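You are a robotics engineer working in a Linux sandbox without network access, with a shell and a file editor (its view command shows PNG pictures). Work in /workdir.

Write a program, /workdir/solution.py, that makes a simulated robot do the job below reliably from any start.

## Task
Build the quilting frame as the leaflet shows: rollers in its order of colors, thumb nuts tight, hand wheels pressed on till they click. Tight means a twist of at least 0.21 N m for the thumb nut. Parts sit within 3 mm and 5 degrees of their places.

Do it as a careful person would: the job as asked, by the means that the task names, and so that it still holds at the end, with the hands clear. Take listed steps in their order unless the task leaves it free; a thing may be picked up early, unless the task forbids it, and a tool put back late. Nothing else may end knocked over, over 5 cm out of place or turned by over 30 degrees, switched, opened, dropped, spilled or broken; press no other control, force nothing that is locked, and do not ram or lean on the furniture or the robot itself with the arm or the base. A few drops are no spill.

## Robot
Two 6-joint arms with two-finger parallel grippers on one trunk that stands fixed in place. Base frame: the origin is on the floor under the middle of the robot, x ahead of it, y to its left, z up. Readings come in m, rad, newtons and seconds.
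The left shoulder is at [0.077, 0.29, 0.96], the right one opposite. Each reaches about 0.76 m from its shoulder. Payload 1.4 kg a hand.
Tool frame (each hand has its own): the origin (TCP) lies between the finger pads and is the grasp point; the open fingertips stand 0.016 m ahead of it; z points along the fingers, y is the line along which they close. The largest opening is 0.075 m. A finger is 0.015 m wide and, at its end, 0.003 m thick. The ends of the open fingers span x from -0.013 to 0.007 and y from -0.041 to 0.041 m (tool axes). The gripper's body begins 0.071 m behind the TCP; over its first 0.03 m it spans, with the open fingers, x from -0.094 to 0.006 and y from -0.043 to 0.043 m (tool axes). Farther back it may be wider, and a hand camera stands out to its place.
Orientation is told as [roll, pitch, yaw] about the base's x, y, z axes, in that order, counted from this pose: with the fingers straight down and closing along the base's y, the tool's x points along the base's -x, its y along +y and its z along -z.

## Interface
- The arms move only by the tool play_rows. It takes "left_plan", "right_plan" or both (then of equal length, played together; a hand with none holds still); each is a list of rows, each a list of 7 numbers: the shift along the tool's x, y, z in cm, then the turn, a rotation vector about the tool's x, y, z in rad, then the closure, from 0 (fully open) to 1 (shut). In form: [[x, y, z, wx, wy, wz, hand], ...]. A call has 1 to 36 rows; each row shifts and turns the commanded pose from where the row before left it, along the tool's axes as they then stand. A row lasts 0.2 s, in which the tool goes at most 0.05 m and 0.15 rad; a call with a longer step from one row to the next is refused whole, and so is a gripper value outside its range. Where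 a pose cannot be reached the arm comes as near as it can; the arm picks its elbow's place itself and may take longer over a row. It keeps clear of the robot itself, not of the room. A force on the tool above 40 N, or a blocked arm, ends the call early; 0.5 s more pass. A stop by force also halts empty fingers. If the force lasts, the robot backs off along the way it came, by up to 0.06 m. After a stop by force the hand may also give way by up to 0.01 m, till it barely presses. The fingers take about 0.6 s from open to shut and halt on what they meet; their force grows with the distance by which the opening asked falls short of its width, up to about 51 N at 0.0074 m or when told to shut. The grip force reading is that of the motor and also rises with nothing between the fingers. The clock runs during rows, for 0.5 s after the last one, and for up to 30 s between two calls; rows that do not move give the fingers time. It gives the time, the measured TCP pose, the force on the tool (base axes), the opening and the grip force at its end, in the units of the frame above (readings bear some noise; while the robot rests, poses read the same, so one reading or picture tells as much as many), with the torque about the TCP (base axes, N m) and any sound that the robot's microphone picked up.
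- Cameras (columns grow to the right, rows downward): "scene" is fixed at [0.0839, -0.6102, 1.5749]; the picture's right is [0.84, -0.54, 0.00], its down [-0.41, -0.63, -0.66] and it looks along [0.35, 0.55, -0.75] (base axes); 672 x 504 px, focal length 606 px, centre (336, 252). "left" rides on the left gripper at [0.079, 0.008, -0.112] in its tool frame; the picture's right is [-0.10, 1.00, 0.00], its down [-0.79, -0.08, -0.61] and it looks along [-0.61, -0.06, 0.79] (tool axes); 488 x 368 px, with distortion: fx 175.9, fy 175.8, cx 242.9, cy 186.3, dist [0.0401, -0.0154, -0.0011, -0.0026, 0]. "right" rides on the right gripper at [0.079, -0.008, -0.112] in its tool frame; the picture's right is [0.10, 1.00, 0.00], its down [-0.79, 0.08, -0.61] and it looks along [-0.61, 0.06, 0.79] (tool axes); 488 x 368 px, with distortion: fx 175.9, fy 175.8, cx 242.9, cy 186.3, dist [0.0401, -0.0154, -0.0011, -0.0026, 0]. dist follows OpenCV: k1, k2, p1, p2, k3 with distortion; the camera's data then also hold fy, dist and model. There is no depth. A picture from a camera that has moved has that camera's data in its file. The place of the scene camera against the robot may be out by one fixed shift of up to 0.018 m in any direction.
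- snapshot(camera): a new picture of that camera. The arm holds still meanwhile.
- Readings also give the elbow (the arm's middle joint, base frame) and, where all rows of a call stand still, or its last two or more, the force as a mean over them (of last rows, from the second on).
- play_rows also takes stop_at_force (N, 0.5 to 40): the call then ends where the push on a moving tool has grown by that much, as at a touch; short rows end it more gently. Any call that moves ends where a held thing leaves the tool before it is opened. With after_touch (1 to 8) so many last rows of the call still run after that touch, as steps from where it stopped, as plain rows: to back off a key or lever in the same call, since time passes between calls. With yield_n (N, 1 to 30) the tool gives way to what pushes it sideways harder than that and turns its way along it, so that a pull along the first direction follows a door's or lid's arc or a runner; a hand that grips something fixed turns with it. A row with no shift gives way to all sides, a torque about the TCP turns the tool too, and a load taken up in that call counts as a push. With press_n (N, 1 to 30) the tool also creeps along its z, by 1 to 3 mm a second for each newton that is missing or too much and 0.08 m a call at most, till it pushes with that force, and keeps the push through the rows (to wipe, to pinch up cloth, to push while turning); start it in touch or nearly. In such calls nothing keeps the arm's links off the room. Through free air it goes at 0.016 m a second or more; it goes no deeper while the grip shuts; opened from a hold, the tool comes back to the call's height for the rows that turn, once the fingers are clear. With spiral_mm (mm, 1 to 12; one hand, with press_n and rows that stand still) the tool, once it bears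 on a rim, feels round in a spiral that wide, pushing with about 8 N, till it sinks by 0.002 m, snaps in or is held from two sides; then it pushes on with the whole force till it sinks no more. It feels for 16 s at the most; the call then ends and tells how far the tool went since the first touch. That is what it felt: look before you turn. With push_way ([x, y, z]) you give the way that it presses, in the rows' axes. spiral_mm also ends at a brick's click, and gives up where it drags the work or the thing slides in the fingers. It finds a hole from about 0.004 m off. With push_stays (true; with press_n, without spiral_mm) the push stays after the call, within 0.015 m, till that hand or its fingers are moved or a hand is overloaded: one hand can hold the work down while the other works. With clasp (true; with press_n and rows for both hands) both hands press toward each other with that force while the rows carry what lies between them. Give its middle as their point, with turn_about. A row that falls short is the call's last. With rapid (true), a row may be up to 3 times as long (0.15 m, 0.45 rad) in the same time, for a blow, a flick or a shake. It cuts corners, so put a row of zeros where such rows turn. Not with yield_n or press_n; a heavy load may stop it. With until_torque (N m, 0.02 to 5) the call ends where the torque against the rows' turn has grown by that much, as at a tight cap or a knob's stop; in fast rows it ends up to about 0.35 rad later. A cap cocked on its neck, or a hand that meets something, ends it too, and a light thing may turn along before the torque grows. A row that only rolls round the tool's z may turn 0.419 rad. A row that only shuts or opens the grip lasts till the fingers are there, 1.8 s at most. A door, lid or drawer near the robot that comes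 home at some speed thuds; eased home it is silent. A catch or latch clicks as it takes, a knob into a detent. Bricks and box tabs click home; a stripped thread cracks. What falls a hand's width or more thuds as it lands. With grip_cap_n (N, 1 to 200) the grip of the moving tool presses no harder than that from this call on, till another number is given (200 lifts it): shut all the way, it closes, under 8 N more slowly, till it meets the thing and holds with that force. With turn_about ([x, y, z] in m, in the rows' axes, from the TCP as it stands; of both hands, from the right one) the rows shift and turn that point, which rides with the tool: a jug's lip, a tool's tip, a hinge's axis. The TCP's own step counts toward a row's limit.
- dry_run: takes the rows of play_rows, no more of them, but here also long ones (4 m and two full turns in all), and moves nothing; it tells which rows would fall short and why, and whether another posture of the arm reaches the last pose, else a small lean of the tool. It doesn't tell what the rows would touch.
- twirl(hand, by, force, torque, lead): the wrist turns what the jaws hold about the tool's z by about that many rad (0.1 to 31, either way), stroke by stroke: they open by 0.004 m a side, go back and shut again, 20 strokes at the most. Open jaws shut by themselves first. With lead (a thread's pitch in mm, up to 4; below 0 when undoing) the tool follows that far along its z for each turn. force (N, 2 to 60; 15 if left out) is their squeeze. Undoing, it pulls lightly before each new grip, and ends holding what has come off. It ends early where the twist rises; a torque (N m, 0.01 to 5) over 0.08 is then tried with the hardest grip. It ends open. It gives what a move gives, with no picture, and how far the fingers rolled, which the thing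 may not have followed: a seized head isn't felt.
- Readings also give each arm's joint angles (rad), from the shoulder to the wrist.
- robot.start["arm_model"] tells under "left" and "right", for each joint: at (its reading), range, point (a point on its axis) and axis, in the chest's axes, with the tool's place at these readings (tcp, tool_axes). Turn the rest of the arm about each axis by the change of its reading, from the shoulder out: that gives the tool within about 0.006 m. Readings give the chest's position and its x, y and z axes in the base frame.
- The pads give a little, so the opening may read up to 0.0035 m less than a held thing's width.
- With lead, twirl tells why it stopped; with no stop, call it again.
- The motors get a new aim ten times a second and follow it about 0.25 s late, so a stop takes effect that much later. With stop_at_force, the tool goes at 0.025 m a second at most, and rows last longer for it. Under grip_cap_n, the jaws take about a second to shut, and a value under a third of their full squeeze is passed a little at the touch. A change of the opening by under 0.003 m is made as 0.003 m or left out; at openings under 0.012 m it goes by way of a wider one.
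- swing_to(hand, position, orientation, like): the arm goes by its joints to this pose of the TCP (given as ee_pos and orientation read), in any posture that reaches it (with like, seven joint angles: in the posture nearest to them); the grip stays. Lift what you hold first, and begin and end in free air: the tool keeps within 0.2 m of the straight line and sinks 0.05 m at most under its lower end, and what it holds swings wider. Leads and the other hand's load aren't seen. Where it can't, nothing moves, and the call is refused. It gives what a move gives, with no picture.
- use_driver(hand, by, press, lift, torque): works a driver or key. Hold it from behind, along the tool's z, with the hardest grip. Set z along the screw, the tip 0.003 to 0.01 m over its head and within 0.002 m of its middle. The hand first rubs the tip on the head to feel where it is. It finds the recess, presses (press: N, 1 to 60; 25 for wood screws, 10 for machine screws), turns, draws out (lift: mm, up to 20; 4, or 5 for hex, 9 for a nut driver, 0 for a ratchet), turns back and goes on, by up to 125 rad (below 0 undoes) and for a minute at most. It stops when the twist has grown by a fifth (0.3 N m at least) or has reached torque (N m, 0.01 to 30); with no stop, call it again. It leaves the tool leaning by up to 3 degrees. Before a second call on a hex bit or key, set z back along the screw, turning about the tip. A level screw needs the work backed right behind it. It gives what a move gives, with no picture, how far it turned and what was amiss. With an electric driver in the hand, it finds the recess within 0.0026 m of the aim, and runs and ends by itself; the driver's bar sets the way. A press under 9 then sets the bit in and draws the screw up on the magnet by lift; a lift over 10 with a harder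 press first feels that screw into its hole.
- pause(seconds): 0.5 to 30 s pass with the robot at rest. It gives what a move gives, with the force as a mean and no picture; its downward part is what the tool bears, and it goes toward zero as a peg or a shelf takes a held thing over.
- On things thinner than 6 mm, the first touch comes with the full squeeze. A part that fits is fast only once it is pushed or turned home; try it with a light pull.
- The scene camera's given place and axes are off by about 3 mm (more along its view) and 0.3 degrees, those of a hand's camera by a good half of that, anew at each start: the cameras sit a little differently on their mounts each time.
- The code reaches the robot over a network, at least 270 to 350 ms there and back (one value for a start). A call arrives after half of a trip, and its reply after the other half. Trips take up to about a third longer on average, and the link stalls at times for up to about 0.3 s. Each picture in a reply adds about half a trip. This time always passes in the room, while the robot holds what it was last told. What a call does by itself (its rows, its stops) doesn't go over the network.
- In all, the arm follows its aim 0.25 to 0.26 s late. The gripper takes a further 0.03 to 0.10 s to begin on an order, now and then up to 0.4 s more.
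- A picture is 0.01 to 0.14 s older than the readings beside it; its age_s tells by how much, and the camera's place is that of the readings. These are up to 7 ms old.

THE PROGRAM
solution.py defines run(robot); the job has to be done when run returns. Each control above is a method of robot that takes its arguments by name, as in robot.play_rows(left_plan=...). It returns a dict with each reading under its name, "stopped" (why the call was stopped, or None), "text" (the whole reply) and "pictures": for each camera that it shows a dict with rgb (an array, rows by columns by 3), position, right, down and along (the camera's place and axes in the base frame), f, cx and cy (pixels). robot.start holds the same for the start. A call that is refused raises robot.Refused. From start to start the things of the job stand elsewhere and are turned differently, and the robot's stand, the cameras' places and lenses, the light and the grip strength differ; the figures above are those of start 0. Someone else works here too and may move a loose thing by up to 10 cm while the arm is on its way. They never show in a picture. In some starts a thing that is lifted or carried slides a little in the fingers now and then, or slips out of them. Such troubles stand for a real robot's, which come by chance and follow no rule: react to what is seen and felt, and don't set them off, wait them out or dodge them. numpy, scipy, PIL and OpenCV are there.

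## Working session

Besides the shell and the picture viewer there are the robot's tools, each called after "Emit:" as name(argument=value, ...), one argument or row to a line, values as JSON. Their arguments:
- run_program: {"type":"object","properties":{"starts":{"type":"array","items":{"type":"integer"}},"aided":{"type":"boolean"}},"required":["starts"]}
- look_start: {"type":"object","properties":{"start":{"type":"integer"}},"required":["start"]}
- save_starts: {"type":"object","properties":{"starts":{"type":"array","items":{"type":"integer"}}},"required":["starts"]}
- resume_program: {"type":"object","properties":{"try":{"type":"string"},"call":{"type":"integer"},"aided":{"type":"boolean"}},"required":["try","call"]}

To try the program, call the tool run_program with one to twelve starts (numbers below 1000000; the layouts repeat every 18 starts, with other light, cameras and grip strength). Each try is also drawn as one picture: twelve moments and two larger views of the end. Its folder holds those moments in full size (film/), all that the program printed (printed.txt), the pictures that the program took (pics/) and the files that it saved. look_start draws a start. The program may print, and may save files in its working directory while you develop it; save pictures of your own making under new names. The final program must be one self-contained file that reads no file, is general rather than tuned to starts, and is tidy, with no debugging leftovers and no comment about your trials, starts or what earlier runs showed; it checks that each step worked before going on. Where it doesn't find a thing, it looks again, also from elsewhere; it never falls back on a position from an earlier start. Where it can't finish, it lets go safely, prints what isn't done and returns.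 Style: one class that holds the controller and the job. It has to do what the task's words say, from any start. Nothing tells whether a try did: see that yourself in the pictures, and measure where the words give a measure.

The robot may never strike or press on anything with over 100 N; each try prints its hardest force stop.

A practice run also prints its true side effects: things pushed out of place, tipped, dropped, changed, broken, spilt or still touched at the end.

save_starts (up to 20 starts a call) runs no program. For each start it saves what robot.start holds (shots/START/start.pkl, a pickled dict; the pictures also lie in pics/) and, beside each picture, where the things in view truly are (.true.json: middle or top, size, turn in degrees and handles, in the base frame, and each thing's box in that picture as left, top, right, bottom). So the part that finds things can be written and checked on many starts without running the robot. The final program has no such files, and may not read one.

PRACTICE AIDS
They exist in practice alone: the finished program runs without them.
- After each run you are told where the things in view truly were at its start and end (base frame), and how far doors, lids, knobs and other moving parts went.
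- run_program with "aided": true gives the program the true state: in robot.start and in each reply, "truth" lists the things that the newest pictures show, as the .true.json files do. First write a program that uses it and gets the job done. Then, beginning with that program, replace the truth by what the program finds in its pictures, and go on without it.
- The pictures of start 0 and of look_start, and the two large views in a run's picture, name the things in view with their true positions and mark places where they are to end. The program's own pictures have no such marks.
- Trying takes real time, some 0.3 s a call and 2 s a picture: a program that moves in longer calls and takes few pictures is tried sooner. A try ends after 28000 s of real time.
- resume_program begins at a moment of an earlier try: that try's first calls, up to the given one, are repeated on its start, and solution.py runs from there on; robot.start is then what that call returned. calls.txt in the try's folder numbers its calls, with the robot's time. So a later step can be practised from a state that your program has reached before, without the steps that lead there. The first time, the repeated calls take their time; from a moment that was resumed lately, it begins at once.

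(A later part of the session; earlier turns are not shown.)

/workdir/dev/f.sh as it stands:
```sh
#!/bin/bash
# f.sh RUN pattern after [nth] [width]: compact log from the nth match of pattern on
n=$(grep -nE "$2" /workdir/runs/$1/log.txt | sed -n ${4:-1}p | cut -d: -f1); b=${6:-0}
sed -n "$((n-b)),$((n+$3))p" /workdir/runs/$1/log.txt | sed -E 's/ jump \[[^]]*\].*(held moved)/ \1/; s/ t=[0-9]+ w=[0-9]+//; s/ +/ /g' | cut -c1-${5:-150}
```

```bash
cd /workdir && dev/f.sh 030_start86 "TAKE washer" 62 2 190
```

```text
[383] TAKE washer [0.54 0.441 0.755] left merit 1.00 [-9.792 0. 16.911] w 22 tilt 55
[385] look 385 left jump [-0.109 -0.931 0.052 0.065 0.06 0.016] cr7/126 st7/131 wh6/27 wh6/39 wa5/30 wa4/16 wa7/9
[387] steer l err [-1.3 -0.4 -0.8 -0.1 0.1 -0.1] F [0.0, -0.5, 3.7] z 37.1
[388] look 388 left jump [-0.2 -0.541 0.259 0.009 -0.033 0.016] cr8/88 st6/154 wh4/51 wh5/22 wa6/20 wa5/4 wa4/4
[389] steer l err [-1.2 -0.3 -0.4 -0.1 -0. -0.1] F [0.3, 0.3, 3.2] z 34.5
[390] steer l err [ 0. 0. -1.1 -0.2 0.2 -0.1] F [-4.1, -1.9, 2.5] z 26.8
[391] jaws [('l', 0, 0.0193, 60.3)]
[393] look 393 left held moved [-1.144 -0.001 -0.667 -0.03 0.436 0.042]
[393] truth washer belief-true [ 4.5 -5.6 1. ] yaw 20.0 [0.536, 0.448, 0.827] -1.0 3 [0.826, 0.829]
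[395] look 395 left held moved [-0.265 0.004 -0.141 0.083 0.039 -0.121]
[395] look 395 left held moved [-0.365 0.008 -0.183 0.083 -0.215 -0.122]
[395] look 395 left held moved [-0.366 0.008 -0.183 0.083 -0.22 -0.122]
[395] HELD washer [(6.1, array([-0.3, 0. , -0.1, 0.1, 0. , -0.1])), (4.0, array([-0.4, 0. , -0.2, 0.1, -0.2, -0.1])), (4.1, array([-0.4, 0. , -0.2, 0.1, -0.2, -0.1]))]
[395] look 395 left held moved [-0.031 0.003 -0.003 0.075 -0.09 -0.11 ]
[396] steer l err [-0.6 0.8 -2.5 0.2 0.3 0.1] F [-7.0, 6.6, 0.9] z 125.5
[397] steer l err [-0.8 1. -1.9 0.3 0.4 0.1] F [-6.9, 4.6, 0.8] z 122.1
[398] look 398 left held moved [-0.043 0.004 -0.017 0.073 -0.056 -0.107]
[399] steer l err [-0.6 0.5 1.3 -0. -0. 0. ] F [-4.2, 3.0, 1.2] z 122.1
[400] steer l err [ 0.6 -0.5 1. -0. 0. 0. ] F [-4.9, 4.2, 1.6] z 118.9
[401] steer l err [ 0.9 -0.7 0.7 -0.3 -0.4 -0. ] F [5.6, -5.3, 0.3] z 118.6
[402] steer l err [ 1. -0.8 0.6 -0.3 -0.4 -0. ] F [-1.8, 0.7, -0.9] z 118.5
[403] steer l err [ 1. -0.8 0.7 -0.2 -0.3 -0. ] F [1.7, -1.9, -0.3] z 118.5
[404] steer l err [ 1. -0.7 1.6 -0.3 -0.5 -0.1] F [3.4, -2.3, 3.7] z 116.5
[405] steer l err [ 0.8 -0.8 4.3 -0.3 -0.5 -0.1] F [-3.6, 2.7, 5.4] z 116.2
[406] steer l err [ 2.2 -2. 6.6 -0.6 -0.8 -0.1] F [-0.5, 0.9, 6.2] z 115.5
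[407] look 407 left held moved [-0.033 0.004 -0.002 0.072 -0.007 -0.104]
PRINT The washer catches on its way in.
[409] look 409 left held moved [ 0.011 0.004 0.023 0.065 -0.082 -0.095]
[409] look 409 left held moved [-0.024 0.01 0.022 0.07 -0.29 -0.102]
[409] look 409 left held moved [-0.024 0.01 0.022 0.07 -0.29 -0.102]
[409] HELD washer [(6.4, array([ 0. , 0. , 0. , 0.1, -0.1, -0.1])), (4.0, array([-0. , 0. , 0. , 0.1, -0.3, -0.1])), (4.0, array([-0. , 0. , 0. , 0.1, -0.3, -0.1]))]
[409] look 409 left held moved [-0.021 0.004 0.003 0.055 -0.071 -0.08 ]
[410] steer l err [-1.3 1.6 -4. 0.3 0.5 0.1] F [6.8, -6.2, -1.2] z 123.9
[411] steer l err [-0.2 0.5 -1.1 0.2 0.2 0.1] F [-7.4, 6.8, 0.4] z 122.8
[412] look 412 left held moved [0. 0. 0. 0. 0. 0.]
[413] steer l err [-0.1 0.4 2. 0.1 0.1 0.1] F [-6.1, 6.0, 1.3] z 122.9
[414] steer l err [ 0.2 0.2 -2.4 0.1 0.1 0.1] F [2.3, -2.1, 0.5] z 115.5
[415] steer l err [ 0.6 -1.3 1.3 -0.1 -0.3 0.2] F [3.0, -1.8, 1.5] z 116.2
[416] steer l err [ 2.1 -2.6 3.1 -0.7 -0.9 0.2] F [3.0, -2.5, 3.5] z 115.0
[417] steer l err [ 3.4 -3.6 5.5 -1. -1.4 0.2] F [0.2, -0.6, 4.2] z 114.4
[418] look 418 left held moved [-0.039 0.004 -0.003 0.047 -0.016 -0.068]
PRINT The washer catches on its way in.
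[420] look 420 left held moved [-0.016 0.003 0. 0.039 0.012 -0.056]
[420] look 420 left held moved [-0.015 0.009 0.013 0.046 0.002 -0.067]
[420] look 420 left held moved [-0.015 0.009 0.013 0.046 0.002 -0.067]
[420] HELD washer [(6.3, array([-0. , 0. , 0. , 0. , 0. , -0.1])), (4.0, array([-0. , 0. , 0. , 0. , 0. , -0.1])), (4.0, array([-0. , 0. , 0. , 0. , 0. , -0.1]))]
[420] look 420 left held moved [-0.004 0.003 0.008 0.036 0.016 -0.053]
[421] steer l err [ 0. 1.4 -0.7 -0.1 0. 0.3] F [-7.8, 7.1, -0.5] z 127.2
[422] steer l err [-1. 0.5 -2. 0.1 0.2 0.2] F [-8.0, 6.8, 1.0] z 121.8
[423] look 423 left held moved [-0.007 0.003 0.006 0.036 0.012 -0.052]
[424] steer l err [-0.8 0.9 -0.2 0.1 0.2 0.2] F [-0.9, 0.5, 0.9] z 120.6
[425] steer l err [ 0.7 -0.3 -0.3 -0.1 0.1 0.2] F [2.2, -1.4, 1.3] z 117.5
[426] steer l err [ 2.2 -1.8 4.1 -0.4 -0.3 0.2] F [0.4, 1.4, -1.0] z 121.9
[427] steer l err [ 0.9 -0.8 1.2 -0.3 -0.1 0.2] F [7.7, -5.0, -0.6] z 119.0
[428] steer l err [ 0.7 -0.7 1.1 -0.4 -0.3 0.2] F [8.1, -7.5, -0.1] z 119.0
[429] steer l err [ 1.1 -1.1 1.9 -0.5 -0.4 0.2] F [-7.5, 6.7, 1.8] z 116.7
[430] steer l err [ 2.2 -2.1 4.3 -0.8 -0.7 0.2] F [-6.9, 7.7, 2.7] z 116.2
[431] steer l err [ 2.5 -2.3 6.6 -0.9 -0.8 0.2] F [-5.9, 5.4, 5.1] z 115.5
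[432] look 432 left held moved [-0.013 0.003 0.003 0.028 0.015 -0.041]
PRINT The washer catches on its way in.
[434] look 434 left held moved [-0.001 0.003 0.011 0.03 0.093 -0.043]
[434] look 434 left held moved [ 0.023 0.007 0.033 0.034 0.278 -0.049]
[434] look 434 left held moved [ 0.023 0.007 0.033 0.034 0.278 -0.049]
```

```bash
cd /workdir && cat dev/ov.py | head -20; grep "^\[39[358]\|^\[407" runs/030_start86/log.txt | grep look | cut -c1-220; python3 dev/ov.py 030_start86 3 400 280 200 160 2.5 385 388 393 395 398 407
```

```text
import sys,cv2,glob,os,numpy as np
# ov.py DIR cols x0 y0 w h scale n... : crops of overlays ('p' prefix: raw picture); n may be RUN:n
d=sys.argv[1];cols,x,y,w,h=map(int,sys.argv[2:7]);s=float(sys.argv[7]);ims=[]
if os.path.exists('v/a.png'): os.remove('v/a.png')
for n in sys.argv[8:]:
    if ':' in n: d,n=n.split(':')
    if n[0]=='p': im=cv2.imread(f'runs/{d}/r{int(n[1:]):04d}.png');im=cv2.resize(im,None,fx=2,fy=2,interpolation=cv2.INTER_CUBIC)
    else: im=cv2.imread(f'runs/{d}/o{int(n):04d}.jpg')
    im=cv2.resize(im[y:y+h,x:x+w],(int(w*s),int(h*s)),interpolation=cv2.INTER_CUBIC);cv2.putText(im,n,(4,16),0,.55,(0,255,255),1);ims.append(im)
while len(ims)%cols: ims.append(ims[0]*0)
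cv2.imwrite('v/a.png',np.vstack([np.hstack(ims[i:i+cols]) for i in range(0,len(ims),cols)]))
[393 t=912 w=1095] look 393 left jump [-0.128 -0.314 -0.121  0.073  0.041  0.008] cr8/111 st7/132 wh8/19 wh6/40 wa8/8 wa5/17 wa6/12 held moved [-1.144 -0.001 -0.667 -0.03   0.436  0.042]
[395 t=920 w=1109] look 395 left jump [-0.427 -0.81   0.332  0.004 -0.07  -0.156] ba7/12 bl8/55 ch5/21 ra7/82 nu8/37 nu5/21 nu8/29 wa10/8 held moved [-0.265  0.004 -0.141  0.083  0.039 -0.121]
[395 t=920 w=1109] look 395 left jump [-0.037 -0.476  0.459 -0.05  -0.053 -0.132] ba7/12 bl8/56 ch5/20 ra7/82 nu8/37 nu5/20 nu8/27 wa9/9 held moved [-0.365  0.008 -0.183  0.083 -0.215 -0.122]
[395 t=920 w=1109] look 395 left jump [-0.045 -0.478  0.465 -0.047 -0.053 -0.13 ] ba7/12 bl8/56 ch5/20 ra7/82 nu8/37 nu5/20 nu8/27 wa9/9 held moved [-0.366  0.008 -0.183  0.083 -0.22  -0.122]
[395 t=920 w=1109] look 395 left jump [-0.049  0.094  0.086  0.015  0.004 -0.011] ba7/12 bl8/55 ch5/19 ra7/82 nu8/37 nu5/19 nu8/28 wa10/8 held moved [-0.031  0.003 -0.003  0.075 -0.09  -0.11 ]
[398 t=926 w=1118] look 398 left jump [-0.849  0.315 -0.259  0.077 -0.04   0.036] ba8/13 bl8/112 ch2/35 ra7/85 wh6/27 nu6/34 nu5/19 nu6/22 wa10/8 held moved [-0.043  0.004 -0.017  0.073 -0.056 -0.107]
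[407 t=940 w=1150] look 407 left jump [ 1.067  0.242  1.756 -0.047  0.035 -0.019] ba6/13 bl9/114 ch2/33 ra4/79 wh7/27 nu1/10 nu4/7 wa9/8 held moved [-0.033  0.004 -0.002  0.072 -0.007 -0.104]
```

View /workdir/v/a.png

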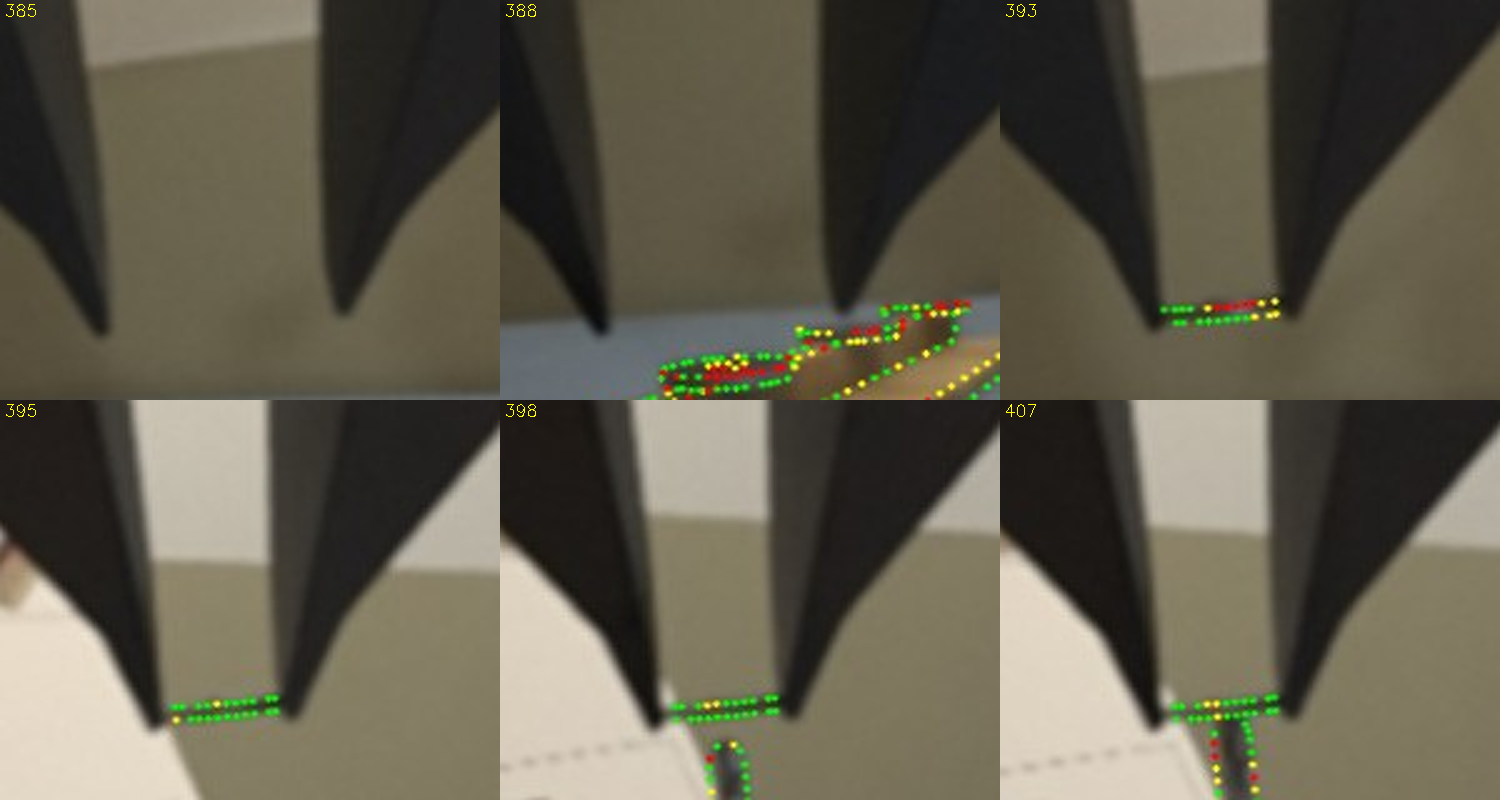

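```bash
cd /workdir && cat dev/q18.py; python3 dev/q18.py washer 030 2>&1 | cut -c1-170 | head -80
```

```text
import pickle,re,sys,numpy as np,glob
np.set_printoptions(precision=1,suppress=True,legacy='1.25',linewidth=200)
kind,name,tip=sys.argv[1],{'washer':'washer','nut':'thumb nut'}[sys.argv[1]],.845
rows=[]
for run in sorted(glob.glob('runs/'+sys.argv[2]+'*')):
    L=open(f'{run}/log.txt').read().split('\n'); rec={r[0]:r[3] for r in pickle.load(open(f'{run}/rec.pkl','rb'))}
    for i,l in enumerate(L):
        if 'PUT '+kind in l:
            j=next((j for j in range(i+1,len(L)) if 'SEATED' in L[j] or 'PUT' in L[j] or 'Mishap' in L[j]),None)
            if j is None or 'SEATED' not in L[j]: continue
            seg=L[i:j]; N=lambda s:int(re.match(r'\[(\d+)',s).group(1)); take=[s for s in seg if 'TAKE' in s][-1]
            k=max(k for k,s in enumerate(seg) if 'HELD' in s and not any('catches' in x for x in seg[:k]))
            st=[s for s in seg[k:] if 'steer' in s]; E=[np.array(s.split('[')[2].split(']')[0].split(),float) for s in st]
            def pos(n):
                c=[t for t in rec[n].get('truth') or [] if t['name']==name and t['centre'][2]>.82]
                return c
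            held=lambda n:max(pos(n),key=lambda t:t['centre'][2]) if pos(n) else None
            tr=[held(N(s)) for s in st[:8]]
            if any(t is None for t in tr[:6]): print(run[-2:],'no truth'); continue
            fin=min(pos(N(L[j])),key=lambda t:np.linalg.norm(np.subtract(t['centre'],tr[3]['centre'])[:2]),default=None)
            if fin is None: print(run[-2:],'no final'); continue
            d=[1e3*np.subtract(t['centre'],fin['centre'])[:2] for t in tr]
            air=[k for k in range(len(tr)) if tr[k]['foot_top_z'][0]>.8452][:5]
            bias=np.mean([E[k][:2]-d[k] for k in air],0); caught=any('catches' in s for s in seg)
            stud=l.split('[')[-1].split()[:2]; print(run[-2:],stud,take.split(']')[2].split()[0],take.split()[-1],'bel-true',bias,'last air',d[air[-1]],'z',tr[air[-1]]['foot_top_z'][0],'errs',*[E[k][:3] for k in range(2,min(6,len(E)))],'C' if caught else '')
            if abs(bias).max()<5: rows.append(bias)
print(np.mean(rows,0),np.std(rows,0))
01 ['0.093', '0.1'] right 55 bel-true [ 0.1 -1. ] last air [0. 1.] z 0.849 errs [-0.3  0.3  0.2] [0.1 0.2 1.6] [-0.4  0.4 -0.3] [ 1.2 -0.7  1.2] 
01 ['0.093', '-0.1'] right 50 bel-true [-0.2 -0.5] last air [1. 1.] z 0.846 errs [-0.  -0.5 -0.7] [ 0.1  0.9 -0.4] [ 0.7  0.4 -0. ] [0.9 0.  0.2] 
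01 ['-0.093', '0.1'] right 55 bel-true [-1.6  0.6] last air [2. 0.] z 0.846 errs [-0.3 -0.6 -0.6] [-0.  -0.1 -0.5] [ 0.   0.6 -0.4] [-0.8  0.7 -0.9] 
84 ['0.093', '0.1'] left 30 bel-true [ 0.6 -0.9] last air [0. 2.] z 0.847 errs [ 0.5  1.4 -0.4] [0.3 1.3 0.2] [ 0.3  1.  -0.1] [ 0.2 -0.6  0.6] 
84 ['0.093', '-0.1'] left 50 bel-true [-1.1 -0.7] last air [2. 0.] z 0.846 errs [ 0.1  0.  -0.2] [ 1.  -0.6  1.3] [ 0.8 -0.4 -0.2] [ 0.3 -0.9  1.6] 
84 ['-0.093', '0.1'] left 20 bel-true [1.  0.6] last air [0. 0.] z 0.846 errs [-0.2  0.9 -0.3] [ 1.   0.2 -0. ] [-0.9  1.3 -0.7] [ 1.2 -0.  -0. ] 
84 ['-0.093', '-0.1'] left 25 bel-true [-1.6 -0.7] last air [2. 1.] z 0.847 errs [1.3 0.9 0.8] [ 0.3 -0.2  0.1] [ 0.  -0.1 -1. ] [-0.4 -0.  -0.6] 
85 ['0.093', '0.1'] left 50 bel-true [-0.9 -1.3] last air [0. 0.] z 0.848 errs [ 0.3 -0.   0.8] [-0.3 -0.5  1.2] [ 0.2 -0.7  0.3] [ 0.9 -0.9  0.4] 
85 ['0.093', '-0.1'] left 50 bel-true [-1.7  1. ] last air [ 2. -2.] z 0.847 errs [-0.5 -0.3 -1.1] [ 0.1 -0.8  0.9] [-0.9  0.1 -2.2] [ 0.3 -0.9  1. ] C
85 ['-0.093', '0.1'] left 25 bel-true [0.1 0.2] last air [0. 0.] z 0.848 errs [-0.4  0.3 -0.5] [ 0.2 -0.   0.3] [-0.3  0.1  0.1] [-0.1 -0.3  0.1] 
85 ['-0.093', '-0.1'] left 30 bel-true [-0.  -1.3] last air [0. 1.] z 0.846 errs [0.  0.6 0.4] [-0.5  0.1 -1.1] [-0.2 -0.2  1.1] [ 0.2 -0.6  0.5] 
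86 ['0.093', '0.1'] left 40 bel-true [0.3 0.3] last air [ 2. -1.] z 0.848 errs [-0.3 -0.3  0.6] [ 1.6 -1.2  1.5] [ 2.  -1.3  2.2] [ 0.4 -0.5  0.4] 
86 ['0.093', '-0.1'] left 54 bel-true [-0.9 -0.7] last air [1. 2.] z 0.847 errs [ 1.3  1.8 -1.5] [-0.4 -0.6 -0.6] [-0.2 -0.8  0.3] [-1.4  0.1 -2.1] C
86 ['-0.093', '0.1'] left 20 bel-true [ 0.1 -0.8] last air [0. 1.] z 0.846 errs [-0.6  0.9 -1.1] [ 0.2  0.5 -0.6] [ 0.4 -0.3 -1.2] [-0.1 -0.7 -0.7] 
86 ['-0.093', '-0.1'] left 30 bel-true [ 1.3 -0.7] last air [-1.  1.] z 0.847 errs [ 1.1 -1.   1.5] [ 0.4  0.1 -0.2] [-0.2  1.   1.1] [ 0.7 -0.3  1.1] 
88 ['0.093', '0.1'] left 40 bel-true [-2.1  0.5] last air [ 2. -1.] z 0.846 errs [-1.2  0.8 -3.2] [ 2.2 -0.5  2.5] [-0.2  0.1 -0.2] [-0.2  0.2  1.4] C
88 ['0.093', '-0.1'] left 55 bel-true [-0.8 -0.2] last air [1. 0.] z 0.848 errs [0.1 0.8 0.3] [0.2 0.7 1.4] [0.1 0.1 1.5] [-0.8  0.1 -1.7] 
88 ['-0.093', '0.1'] left 15 bel-true [0.6 0.2] last air [-1. -2.] z 0.847 errs [0.1 0.4 0.8] [-0.9 -0.1 -1.7] [-0.1 -0.6  0.5] [-0.4 -0.5 -0.2] 
88 ['-0.093', '-0.1'] left 30 bel-true [-0.7 -0.3] last air [ 1. -1.] z 0.849 errs [0.5 0.1 1.7] [-0.6  0.1  0.2] [ 0.4 -1.3  0.8] [ 0.3 -1.2  0.9] 
89 ['0.093', '0.1'] left 40 bel-true [ 0.2 -1.1] last air [0. 2.] z 0.847 errs [ 0.7  1.5 -0.1] [-0.3  0.2 -0.2] [ 0.   0.1 -0.2] [ 0.6 -0.4  1.2] 
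89 ['0.093', '-0.1'] left 55 bel-true [-0.9 -1.5] last air [-2.  3.] z 0.853 errs [ 0.5  1.3 -1. ] [0.2 0.5 0.1] [ 0.3 -0.1  1.3] [ 2.  -1.5  3.8] C
89 ['-0.093', '0.1'] left 20 bel-true [-0.1 -0.6] last air [1. 1.] z 0.846 errs [ 0.6  1.  -0.9] [ 1.   0.7 -0.8] [0.9 0.1 0.3] [-0.3  0.8 -0.6] 
89 ['-0.093', '-0.1'] left 30 bel-true [-0.1  0.4] last air [0. 1.] z 0.847 errs [-0.2  1.4 -2. ] [ 0.5  0.5 -0.8] [ 0.7  0.3 -0.4] [ 0.6  0.3 -0.5] 
90 ['0.093', '0.1'] left 30 bel-true [ 0.3 -0.8] last air [1. 0.] z 0.848 errs [-0.8  1.3 -1.6] [ 0.2  0.7 -1.5] [ 1.3 -0.1  0.7] [ 1.3 -0.1  0.8] 
90 ['0.093', '-0.1'] left 55 bel-true [ 0.2 -3.2] last air [0. 4.] z 0.847 errs [ 0.8  1.2 -1. ] [0.2 0.2 0.2] [ 0.1 -1.1  1.1] [ 1.2 -1.9  3.4] 
90 ['-0.093', '0.1'] left 3 bel-true [-0.9  1. ] last air [ 1. -1.] z 0.847 errs [0.4 0.3 0.3] [0.1 0.6 0. ] [0.  0.6 0.3] [-0.2  0.7 -0.2] 
93 ['0.093', '0.1'] left 30 bel-true [1.2 0.3] last air [-1. -1.] z 0.848 errs [-0.5  0.2 -2.1] [-0.4  0.2  0.4] [ 0.1 -0.   1.4] [ 0.8 -0.3  1. ] 
93 ['0.093', '-0.1'] left 45 bel-true [ 1.4 -1.2] last air [1. 0.] z 0.85 errs [ 3.  -2.2  4.2] [ 0.   0.2 -2.9] [ 1.4 -1.8  4.8] [ 1. -1.  2.] 
93 ['-0.093', '0.1'] left 15 bel-true [-0.1  0.3] last air [0. 0.] z 0.847 errs [0.1 0.4 0.5] [ 0.8 -0.2  0.2] [ 0.2  0.1 -0.4] [ 0.3  0.1 -0. ] 
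93 ['-0.093', '-0.1'] left 35 bel-true [0.9 0.3] last air [-1.  0.] z 0.848 errs [-0.2  0.1 -0.8] [-0.1 -0.  -0.2] [-0.3  0.4 -0.4] [ 0.1 -0.1  1.1] 
94 ['0.093', '0.1'] left 55 bel-true [0.3 0.2] last air [0. 0.] z 0.846 errs [-0.1  0.7 -2. ] [0.4 0.5 0.9] [0.4 0.2 0.5] [ 0.8 -0.1  0.4] 
94 ['0.093', '-0.1'] left 55 bel-true [-0.8 -1.9] last air [1. 2.] z 0.846 errs [ 0.3  0.4 -0.1] [-0.  -0.   1.7] [ 0.3 -0.5  2.2] [ 1.5 -1.7  2.6] C
94 ['-0.093', '0.1'] left 35 bel-true [ 0.6 -0.2] last air [0. 0.] z 0.846 errs [-0.1 -0.1 -0.2] [ 0.  -0.1 -0.5] [ 0.4 -0.3  0.5] [ 0.6 -0.4  0.4] 
95 ['0.093', '0.1'] left 30 bel-true [ 0.9 -1.2] last air [-1.  1.] z 0.847 errs [-0.1  0.4 -3. ] [ 0.1 -0.6  1.1] [ 0.1 -0.6  1.1] [-0.1 -0.9  0.9] 
95 ['0.093', '-0.1'] left 50 bel-true [ 0.7 -0.9] last air [-1.  2.] z 0.846 errs [-0.1  0.5  0.9] [ 1.9 -0.7 -0.7] [-0.1  0.7 -0.9] [ 1.2 -0.7  3.1] 
95 ['-0.093', '0.1'] left 20 bel-true [-0.3 -0.8] last air [1. 0.] z 0.847 errs [ 0.3  1.1 -0.6] [-0.6  0.1 -1.1] [ 1.2 -1.3  0.9] [ 1.6 -0.7  1.1] 
95 ['-0.093', '-0.1'] left 40 bel-true [ 0.6 -1.7] last air [-1.  0.] z 0.847 errs [ 1.  -0.   0.3] [ 0.3 -0.8 -0.4] [-0.2 -1.3  0.9] [ 0.3 -1.3  0.8] 
96 ['0.093', '0.1'] left 35 bel-true [0.  0.6] last air [ 0. -1.] z 0.848 errs [ 1.5 -0.5  1.5] [0.4 0.1 1.2] [-0.5  0.5 -0.1] [-0.2  0.4  1.2] 
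96 ['0.093', '-0.1'] left 58 bel-true [-2.9  0.3] last air [ 4. -2.] z 0.846 errs [-0.7 -0.1 -0.4] [-0.8 -0.2 -1.1] [ 2.3 -1.5  1.1] [ 2.2 -1.1  1.8] C
96 ['-0.093', '0.1'] left 25 bel-true [1.  0.3] last air [0. 0.] z 0.847 errs [ 0.1 -0.2  0.5] [-0.7  1.  -1.7] [ 2.2 -0.4  1.4] [ 0.7  0.5 -0.1] 
96 ['-0.093', '-0.1'] left 25 bel-true [ 0.2 -0.6] last air [0. 0.] z 0.846 errs [ 0.2 -0.5 -0.3] [ 0.1 -0.3  0.2] [ 0.6 -0.9  1.4] [-0.1 -0.1 -0.8] 
[-0.1 -0.4] [1.  0.9]
```

```bash
cd /workdir && dev/f.sh 030_start90 "TAKE washer" 200 3 170 | grep -v "steer\|HELD\|look.*held moved" | cut -c1-175 | head -60; python3 dev/ov.py 030_start90 4 400 250 200 160 1.9 $(dev/f.sh 030_start90 "TAKE washer" 75 3 170 | grep "look.*held" | awk '{print $3}' | uniq | head -8)
```

```text
[371] TAKE washer [0.598 0.426 0.755] left merit 0.99 [-4.649 0. 10.969] w 22 tilt 25
[373] look 373 left jump [-0.513 0.808 0.309 0.16 0.088 0.103] cr9/151 st9/106 wh8/26 wh5/40 wa6/19 wa9/28
[376] look 376 left jump [-0.256 -0.4 0.663 -0.041 0.053 0.081] cr8/131 st8/137 wh8/20 wh6/47 wa7/15 wa8/27
[379] jaws [('l', 0, 0.0199, 51.4)]
[381] truth washer belief-true [-0.5 4.4 0.4] yaw 9.4 [0.6, 0.421, 0.82] -7.0 0 [0.819, 0.821]
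PRINT The washer catches on its way in.
PRINT The washer catches on its way in.
PRINT The washer catches on its way in.
PRINT The washer catches on its way in.
PRINT Mishap: the washer does not go in.
[429] SETDOWN [0.491 0.438 0.755] [-0. -0. 1.] [-0. -0. 1.]
[434] truth washer belief-true [-0.8 5.3 -0.9] yaw 33.8 [0.493, 0.432, 0.756] 11.0 1 [0.755, 0.757]
[435] jaws [('l', 0.032, 0.0323, 0.5)]
[437] look 437 left jump [-0.621 -0.229 -0.272 0.031 0.126 -0.099] cr7/107 st2/95 wh9/27 wh8/42 wa1/9 wa8/26
[442] look 439 left jump [ 0.118 0.126 -0.64 -0.064 -0.159 0.041] ba5/60 or5/13 bl7/4 ch5/66 ch4/36 ra6/78 ra4/76 cr8/114 wh8/10 st2/101 wh9/13 wh8/20 wh8/31 nu9/5 wa4/5
[442] look 441 left jump [-0.199 -1.088 0.479 -0.147 -0.015 -0.14 ] cr4/35 st2/123 wh8/36 wh7/40 wa2/14
[442] look 442 scene jump [ 0.042 -0.082 0.074 0.004 0.003 0.001] ba9/164 or9/78 bl9/76 ch5/4 ra2/55 ra4/31 cr8/208 wh7/77 st4/61 wh9/17 wh8/15 wh8/14 nu8/20 nu8/19 nu8/1
[442] CLOSELY washer [0.491 0.436 0.757] [-0.036 0.012 0.999] 0.79 first 0.79 shown 75
[442] PUT washer [-0.093 0.1 0.087]
[442] TAKE washer [0.491 0.436 0.757] left merit 1.00 [-0.959 0. 11.958] w 22 tilt 3
[444] look 444 left jump [ 0.162 -0.204 0.027 -0.028 -0.061 -0.104] ba5/41 ch6/40 ra5/13 cr7/176 st3/89 wh9/5 wh9/17 wh6/35 wa2/14 wa9/34
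[447] look 447 left jump [ 0.298 0.067 0.187 -0.018 0.05 0.039] ba4/26 ch10/16 cr8/175 st3/69 wh4/42 wa6/34
[450] jaws [('l', 0, 0.0195, 50.7)]
[452] truth washer belief-true [-4. 4.8 2.7] yaw -5.7 [0.495, 0.433, 0.822] 19.0 0 [0.821, 0.823]
[465] truth washer belief-true [-2.6 3.3 3.4] yaw -19.1 [0.389, 0.084, 0.832] 5.0 2 [0.83, 0.833]
[466] jaws [('l', 0.032, 0.0325, 0.0)]
[468] look 468 left jump [ 0.539 0.243 0.07 0.095 0.054 -0.005] ba9/182 or7/94 bl10/29 ch8/16 ch6/55 ra6/35 ra7/61 cr7/199 wh7/42 st1/39 wh9/24 wh9/32 wh8/42 nu8/17 nu9/1
[468] SEATED washer out 0.5 match 0.94 shown 23 paint 0.96
[468] truth washer belief-true [-1.4 2.1 0.1] yaw -19.4 [0.388, 0.085, 0.828] 5.0 0 [0.827, 0.829]
[468] CHECKPOINT k10
[468] PUT washer [-0.093 -0.1 0.087]
[468] TAKE washer [0.652 0.42 0.755] left merit 0.79 [-6.309 0. 10.011] w 22 tilt 35
[470] look 470 left jump [-0.565 0.496 -0.439 0.055 0.008 0.075] cr7/90 st0/85 wh8/35 wh10/4 wa2/24
PRINT Mishap: the washer is no longer in its place.
[470] CHECKPOINT lost470
[476] look 472 left jump [ 0.05 -0.105 -0.058 0.022 0.039 0.019] cr9/143 st0/92 wh9/20 wh8/34
[476] look 474 left jump [ 0.022 -0.088 0.164 -0.073 -0.066 0.032] cr7/139 st2/183 wh9/24 wh6/34
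[476] look 476 scene jump [ 0.009 -0.103 0.061 0.004 0.001 0.001] ba9/172 or9/77 bl9/75 ra2/51 ra7/36 cr8/208 wh7/76 st4/81 wh9/17 wh8/15 wh8/14 nu8/20 nu8/19 nu8/19 nu8/
[481] look 478 left jump [ 0.347 -0.871 0.912 -0.001 0.121 -0.031] cr8/135 st0/88 wh9/31 wh6/30
[481] look 480 left jump [0. 0. 0. 0. 0. 0.] cr4/37 st1/176 wh5/40
[481] look 481 scene jump [ 0.001 -0.079 0.044 0.003 0.001 0.001] ba9/175 or9/77 bl9/75 ra2/52 ra8/39 cr8/208 wh7/76 wh9/14 wh9/8 wh8/14 nu8/20 nu8/19 nu8/19 nu8/19 wa6/2
[481] CLOSELY washer [0.654 0.432 0.756] [0.016 0.018 1. ] 0.24 first 0.24 shown 32
[486] look 483 left jump [ 0.123 -0.409 -0.002 0.085 0.135 -0.011] cr7/132 st0/90 wh9/31 wh7/34
[486] look 485 left jump [0. 0. 0. 0. 0. 0.] cr7/37 st1/174 wh7/36
[486] look 486 scene jump [-0.001 -0.066 0.038 0.003 0.001 0.001] ba9/178 or9/78 bl9/76 ra2/52 ra9/41 cr8/208 wh7/76 wh9/14 wh9/7 wh8/14 nu8/20 nu8/19 nu8/19 nu8/19 wa6/2
[486] CLOSELY washer [0.656 0.432 0.756] [0.013 0.029 0.999] 0.33 first 0.33 shown 38
[501] look 489 right jump [-0.038 0.523 -0.827 -0.111 -0.026 0.038] ba5/82 bl8/16 ch7/75 ra5/44 nu8/35 nu8/15 nu9/15 nu8/28 wa7/16
[501] look 491 right jump [ 0.38 0.105 -0.111 0.167 0.019 0.189] ba6/110 or9/35 bl9/141 ch6/33 ch6/74 ra2/19 ra5/110 cr8/49 wh7/112 nu8/43 nu9/8 nu9/7 nu9/33 wa8/12 wa6/1
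[501] look 493 right jump [ 0.068 -0.245 0.62 0.041 0.139 0.093] ba8/92 or9/179 bl9/107 ch5/121 ch5/4 ra6/114 ra7/62 cr9/94 wh8/135 st5/59 wh9/17 wh9/21 nu9/26 nu9/25 wa7
[501] look 496 left jump [ 0.404 -0.119 0.615 -0.054 -0.042 -0.013] ba8/73 or7/171 bl9/100 ch2/73 ch6/74 ra5/102 ra7/92 cr9/210 wh7/130 st0/102 wh9/23 wh8/35 nu8/17 nu9/1
[501] look 498 left jump [-0.104 0.798 -0.294 0.024 -0.073 0.228] ba5/130 or7/45 bl9/70 ch2/146 ch6/47 ra6/122 ra7/56 cr8/239 wh8/65 st2/111 wh9/21 wh8/25 nu9/12 nu9/14 n
[501] look 500 left jump [ 0.282 -0.559 -0.064 -0.082 0.055 -0.091] ba6/27 ch6/13 cr8/175 st2/93 wh9/15 wh8/23
[501] look 501 scene jump [-0.024 -0.063 0.037 0.003 -0.001 0.001] ba9/180 or9/78 bl9/76 ra2/51 ra9/44 cr8/208 wh7/76 st4/56 wh9/17 wh8/15 wh8/14 nu8/20 nu8/19 nu8/19 nu8
[506] look 503 left jump [ 0.787 -0.025 0.722 0.046 0.023 0.049] cr8/127 st0/92 wh9/30 wh7/31
[506] look 505 left jump [0. 0. 0. 0. 0. 0.] cr7/37 st1/178 wh7/39
[506] look 506 scene jump [-0.004 -0.029 0.034 0.001 0. 0. ] ba9/181 or9/79 bl10/75 ra2/52 ra9/44 cr8/208 wh7/76 wh9/14 wh9/7 wh8/14 nu8/20 nu8/19 nu8/19 nu8/19 wa6/19 wa
[506] CLOSELY washer [0.652 0.438 0.753] [0.108 0.028 0.994] 0.22 first 0.22 shown 44
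[511] look 508 left jump [ 0.211 -0.745 0.313 0.09 0.147 -0.069] cr7/126 st0/91 wh8/31 wh7/31
[511] look 510 left jump [0. 0. 0. 0. 0. 0.] cr7/38 st1/176 wh7/38
[511] look 511 scene jump [-0.002 -0.026 0.031 0.001 0. 0. ] ba9/181 or9/78 bl9/75 ra2/52 ra9/44 cr8/208 wh7/76 wh9/14 wh9/7 wh8/14 nu8/20 nu8/19 nu8/19 nu8/19 wa6/19 wa9
```

View /workdir/v/a.png

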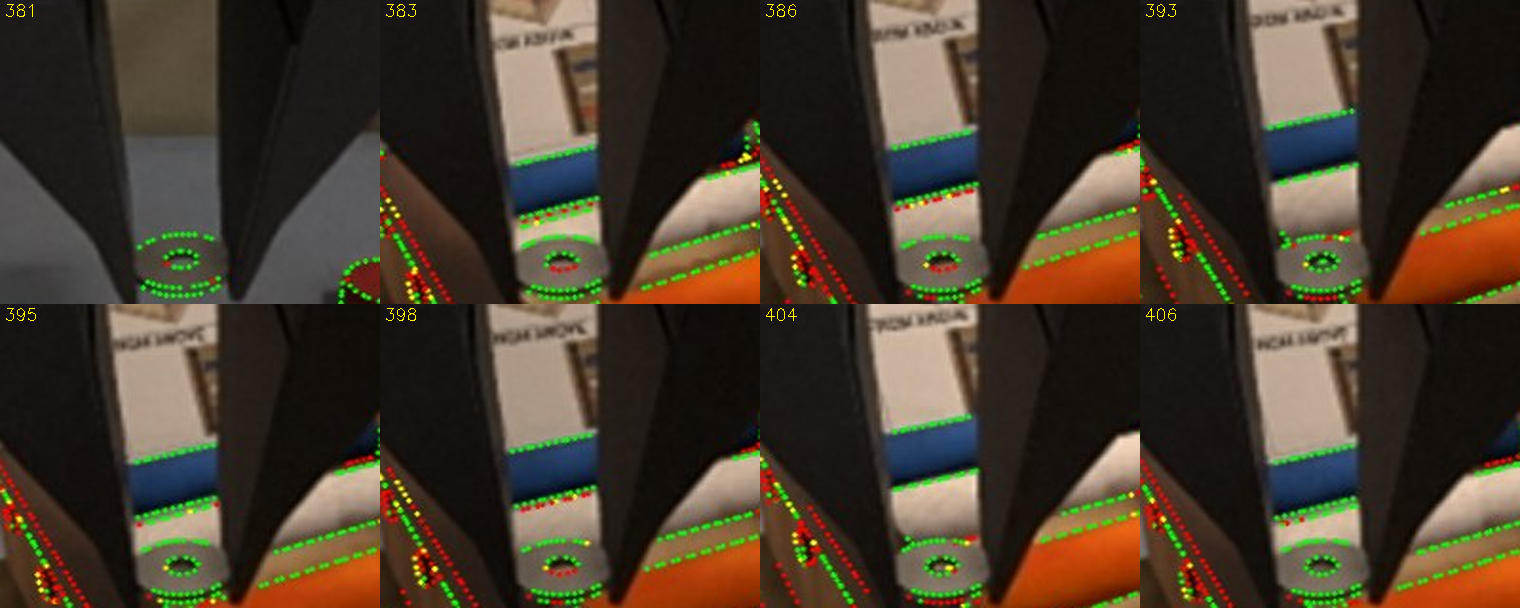

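```bash
cd /workdir; wc -l src/*.py; ls runs | tail -15
```

```text
   144 src/a_geo.py
   176 src/b_shapes.py
   233 src/c_vision.py
   192 src/d_reach.py
   235 src/e_belief.py
   208 src/f_motion.py
   173 src/g_finding.py
   268 src/h_handling.py
   161 src/i_job.py
   444 src/j_fit.py
  2234 total
029_start82
029_start83
030_start101
030_start84
030_start85
030_start86
030_start87
030_start88
030_start89
030_start90
030_start93
030_start94
030_start95
030_start96
x83
```

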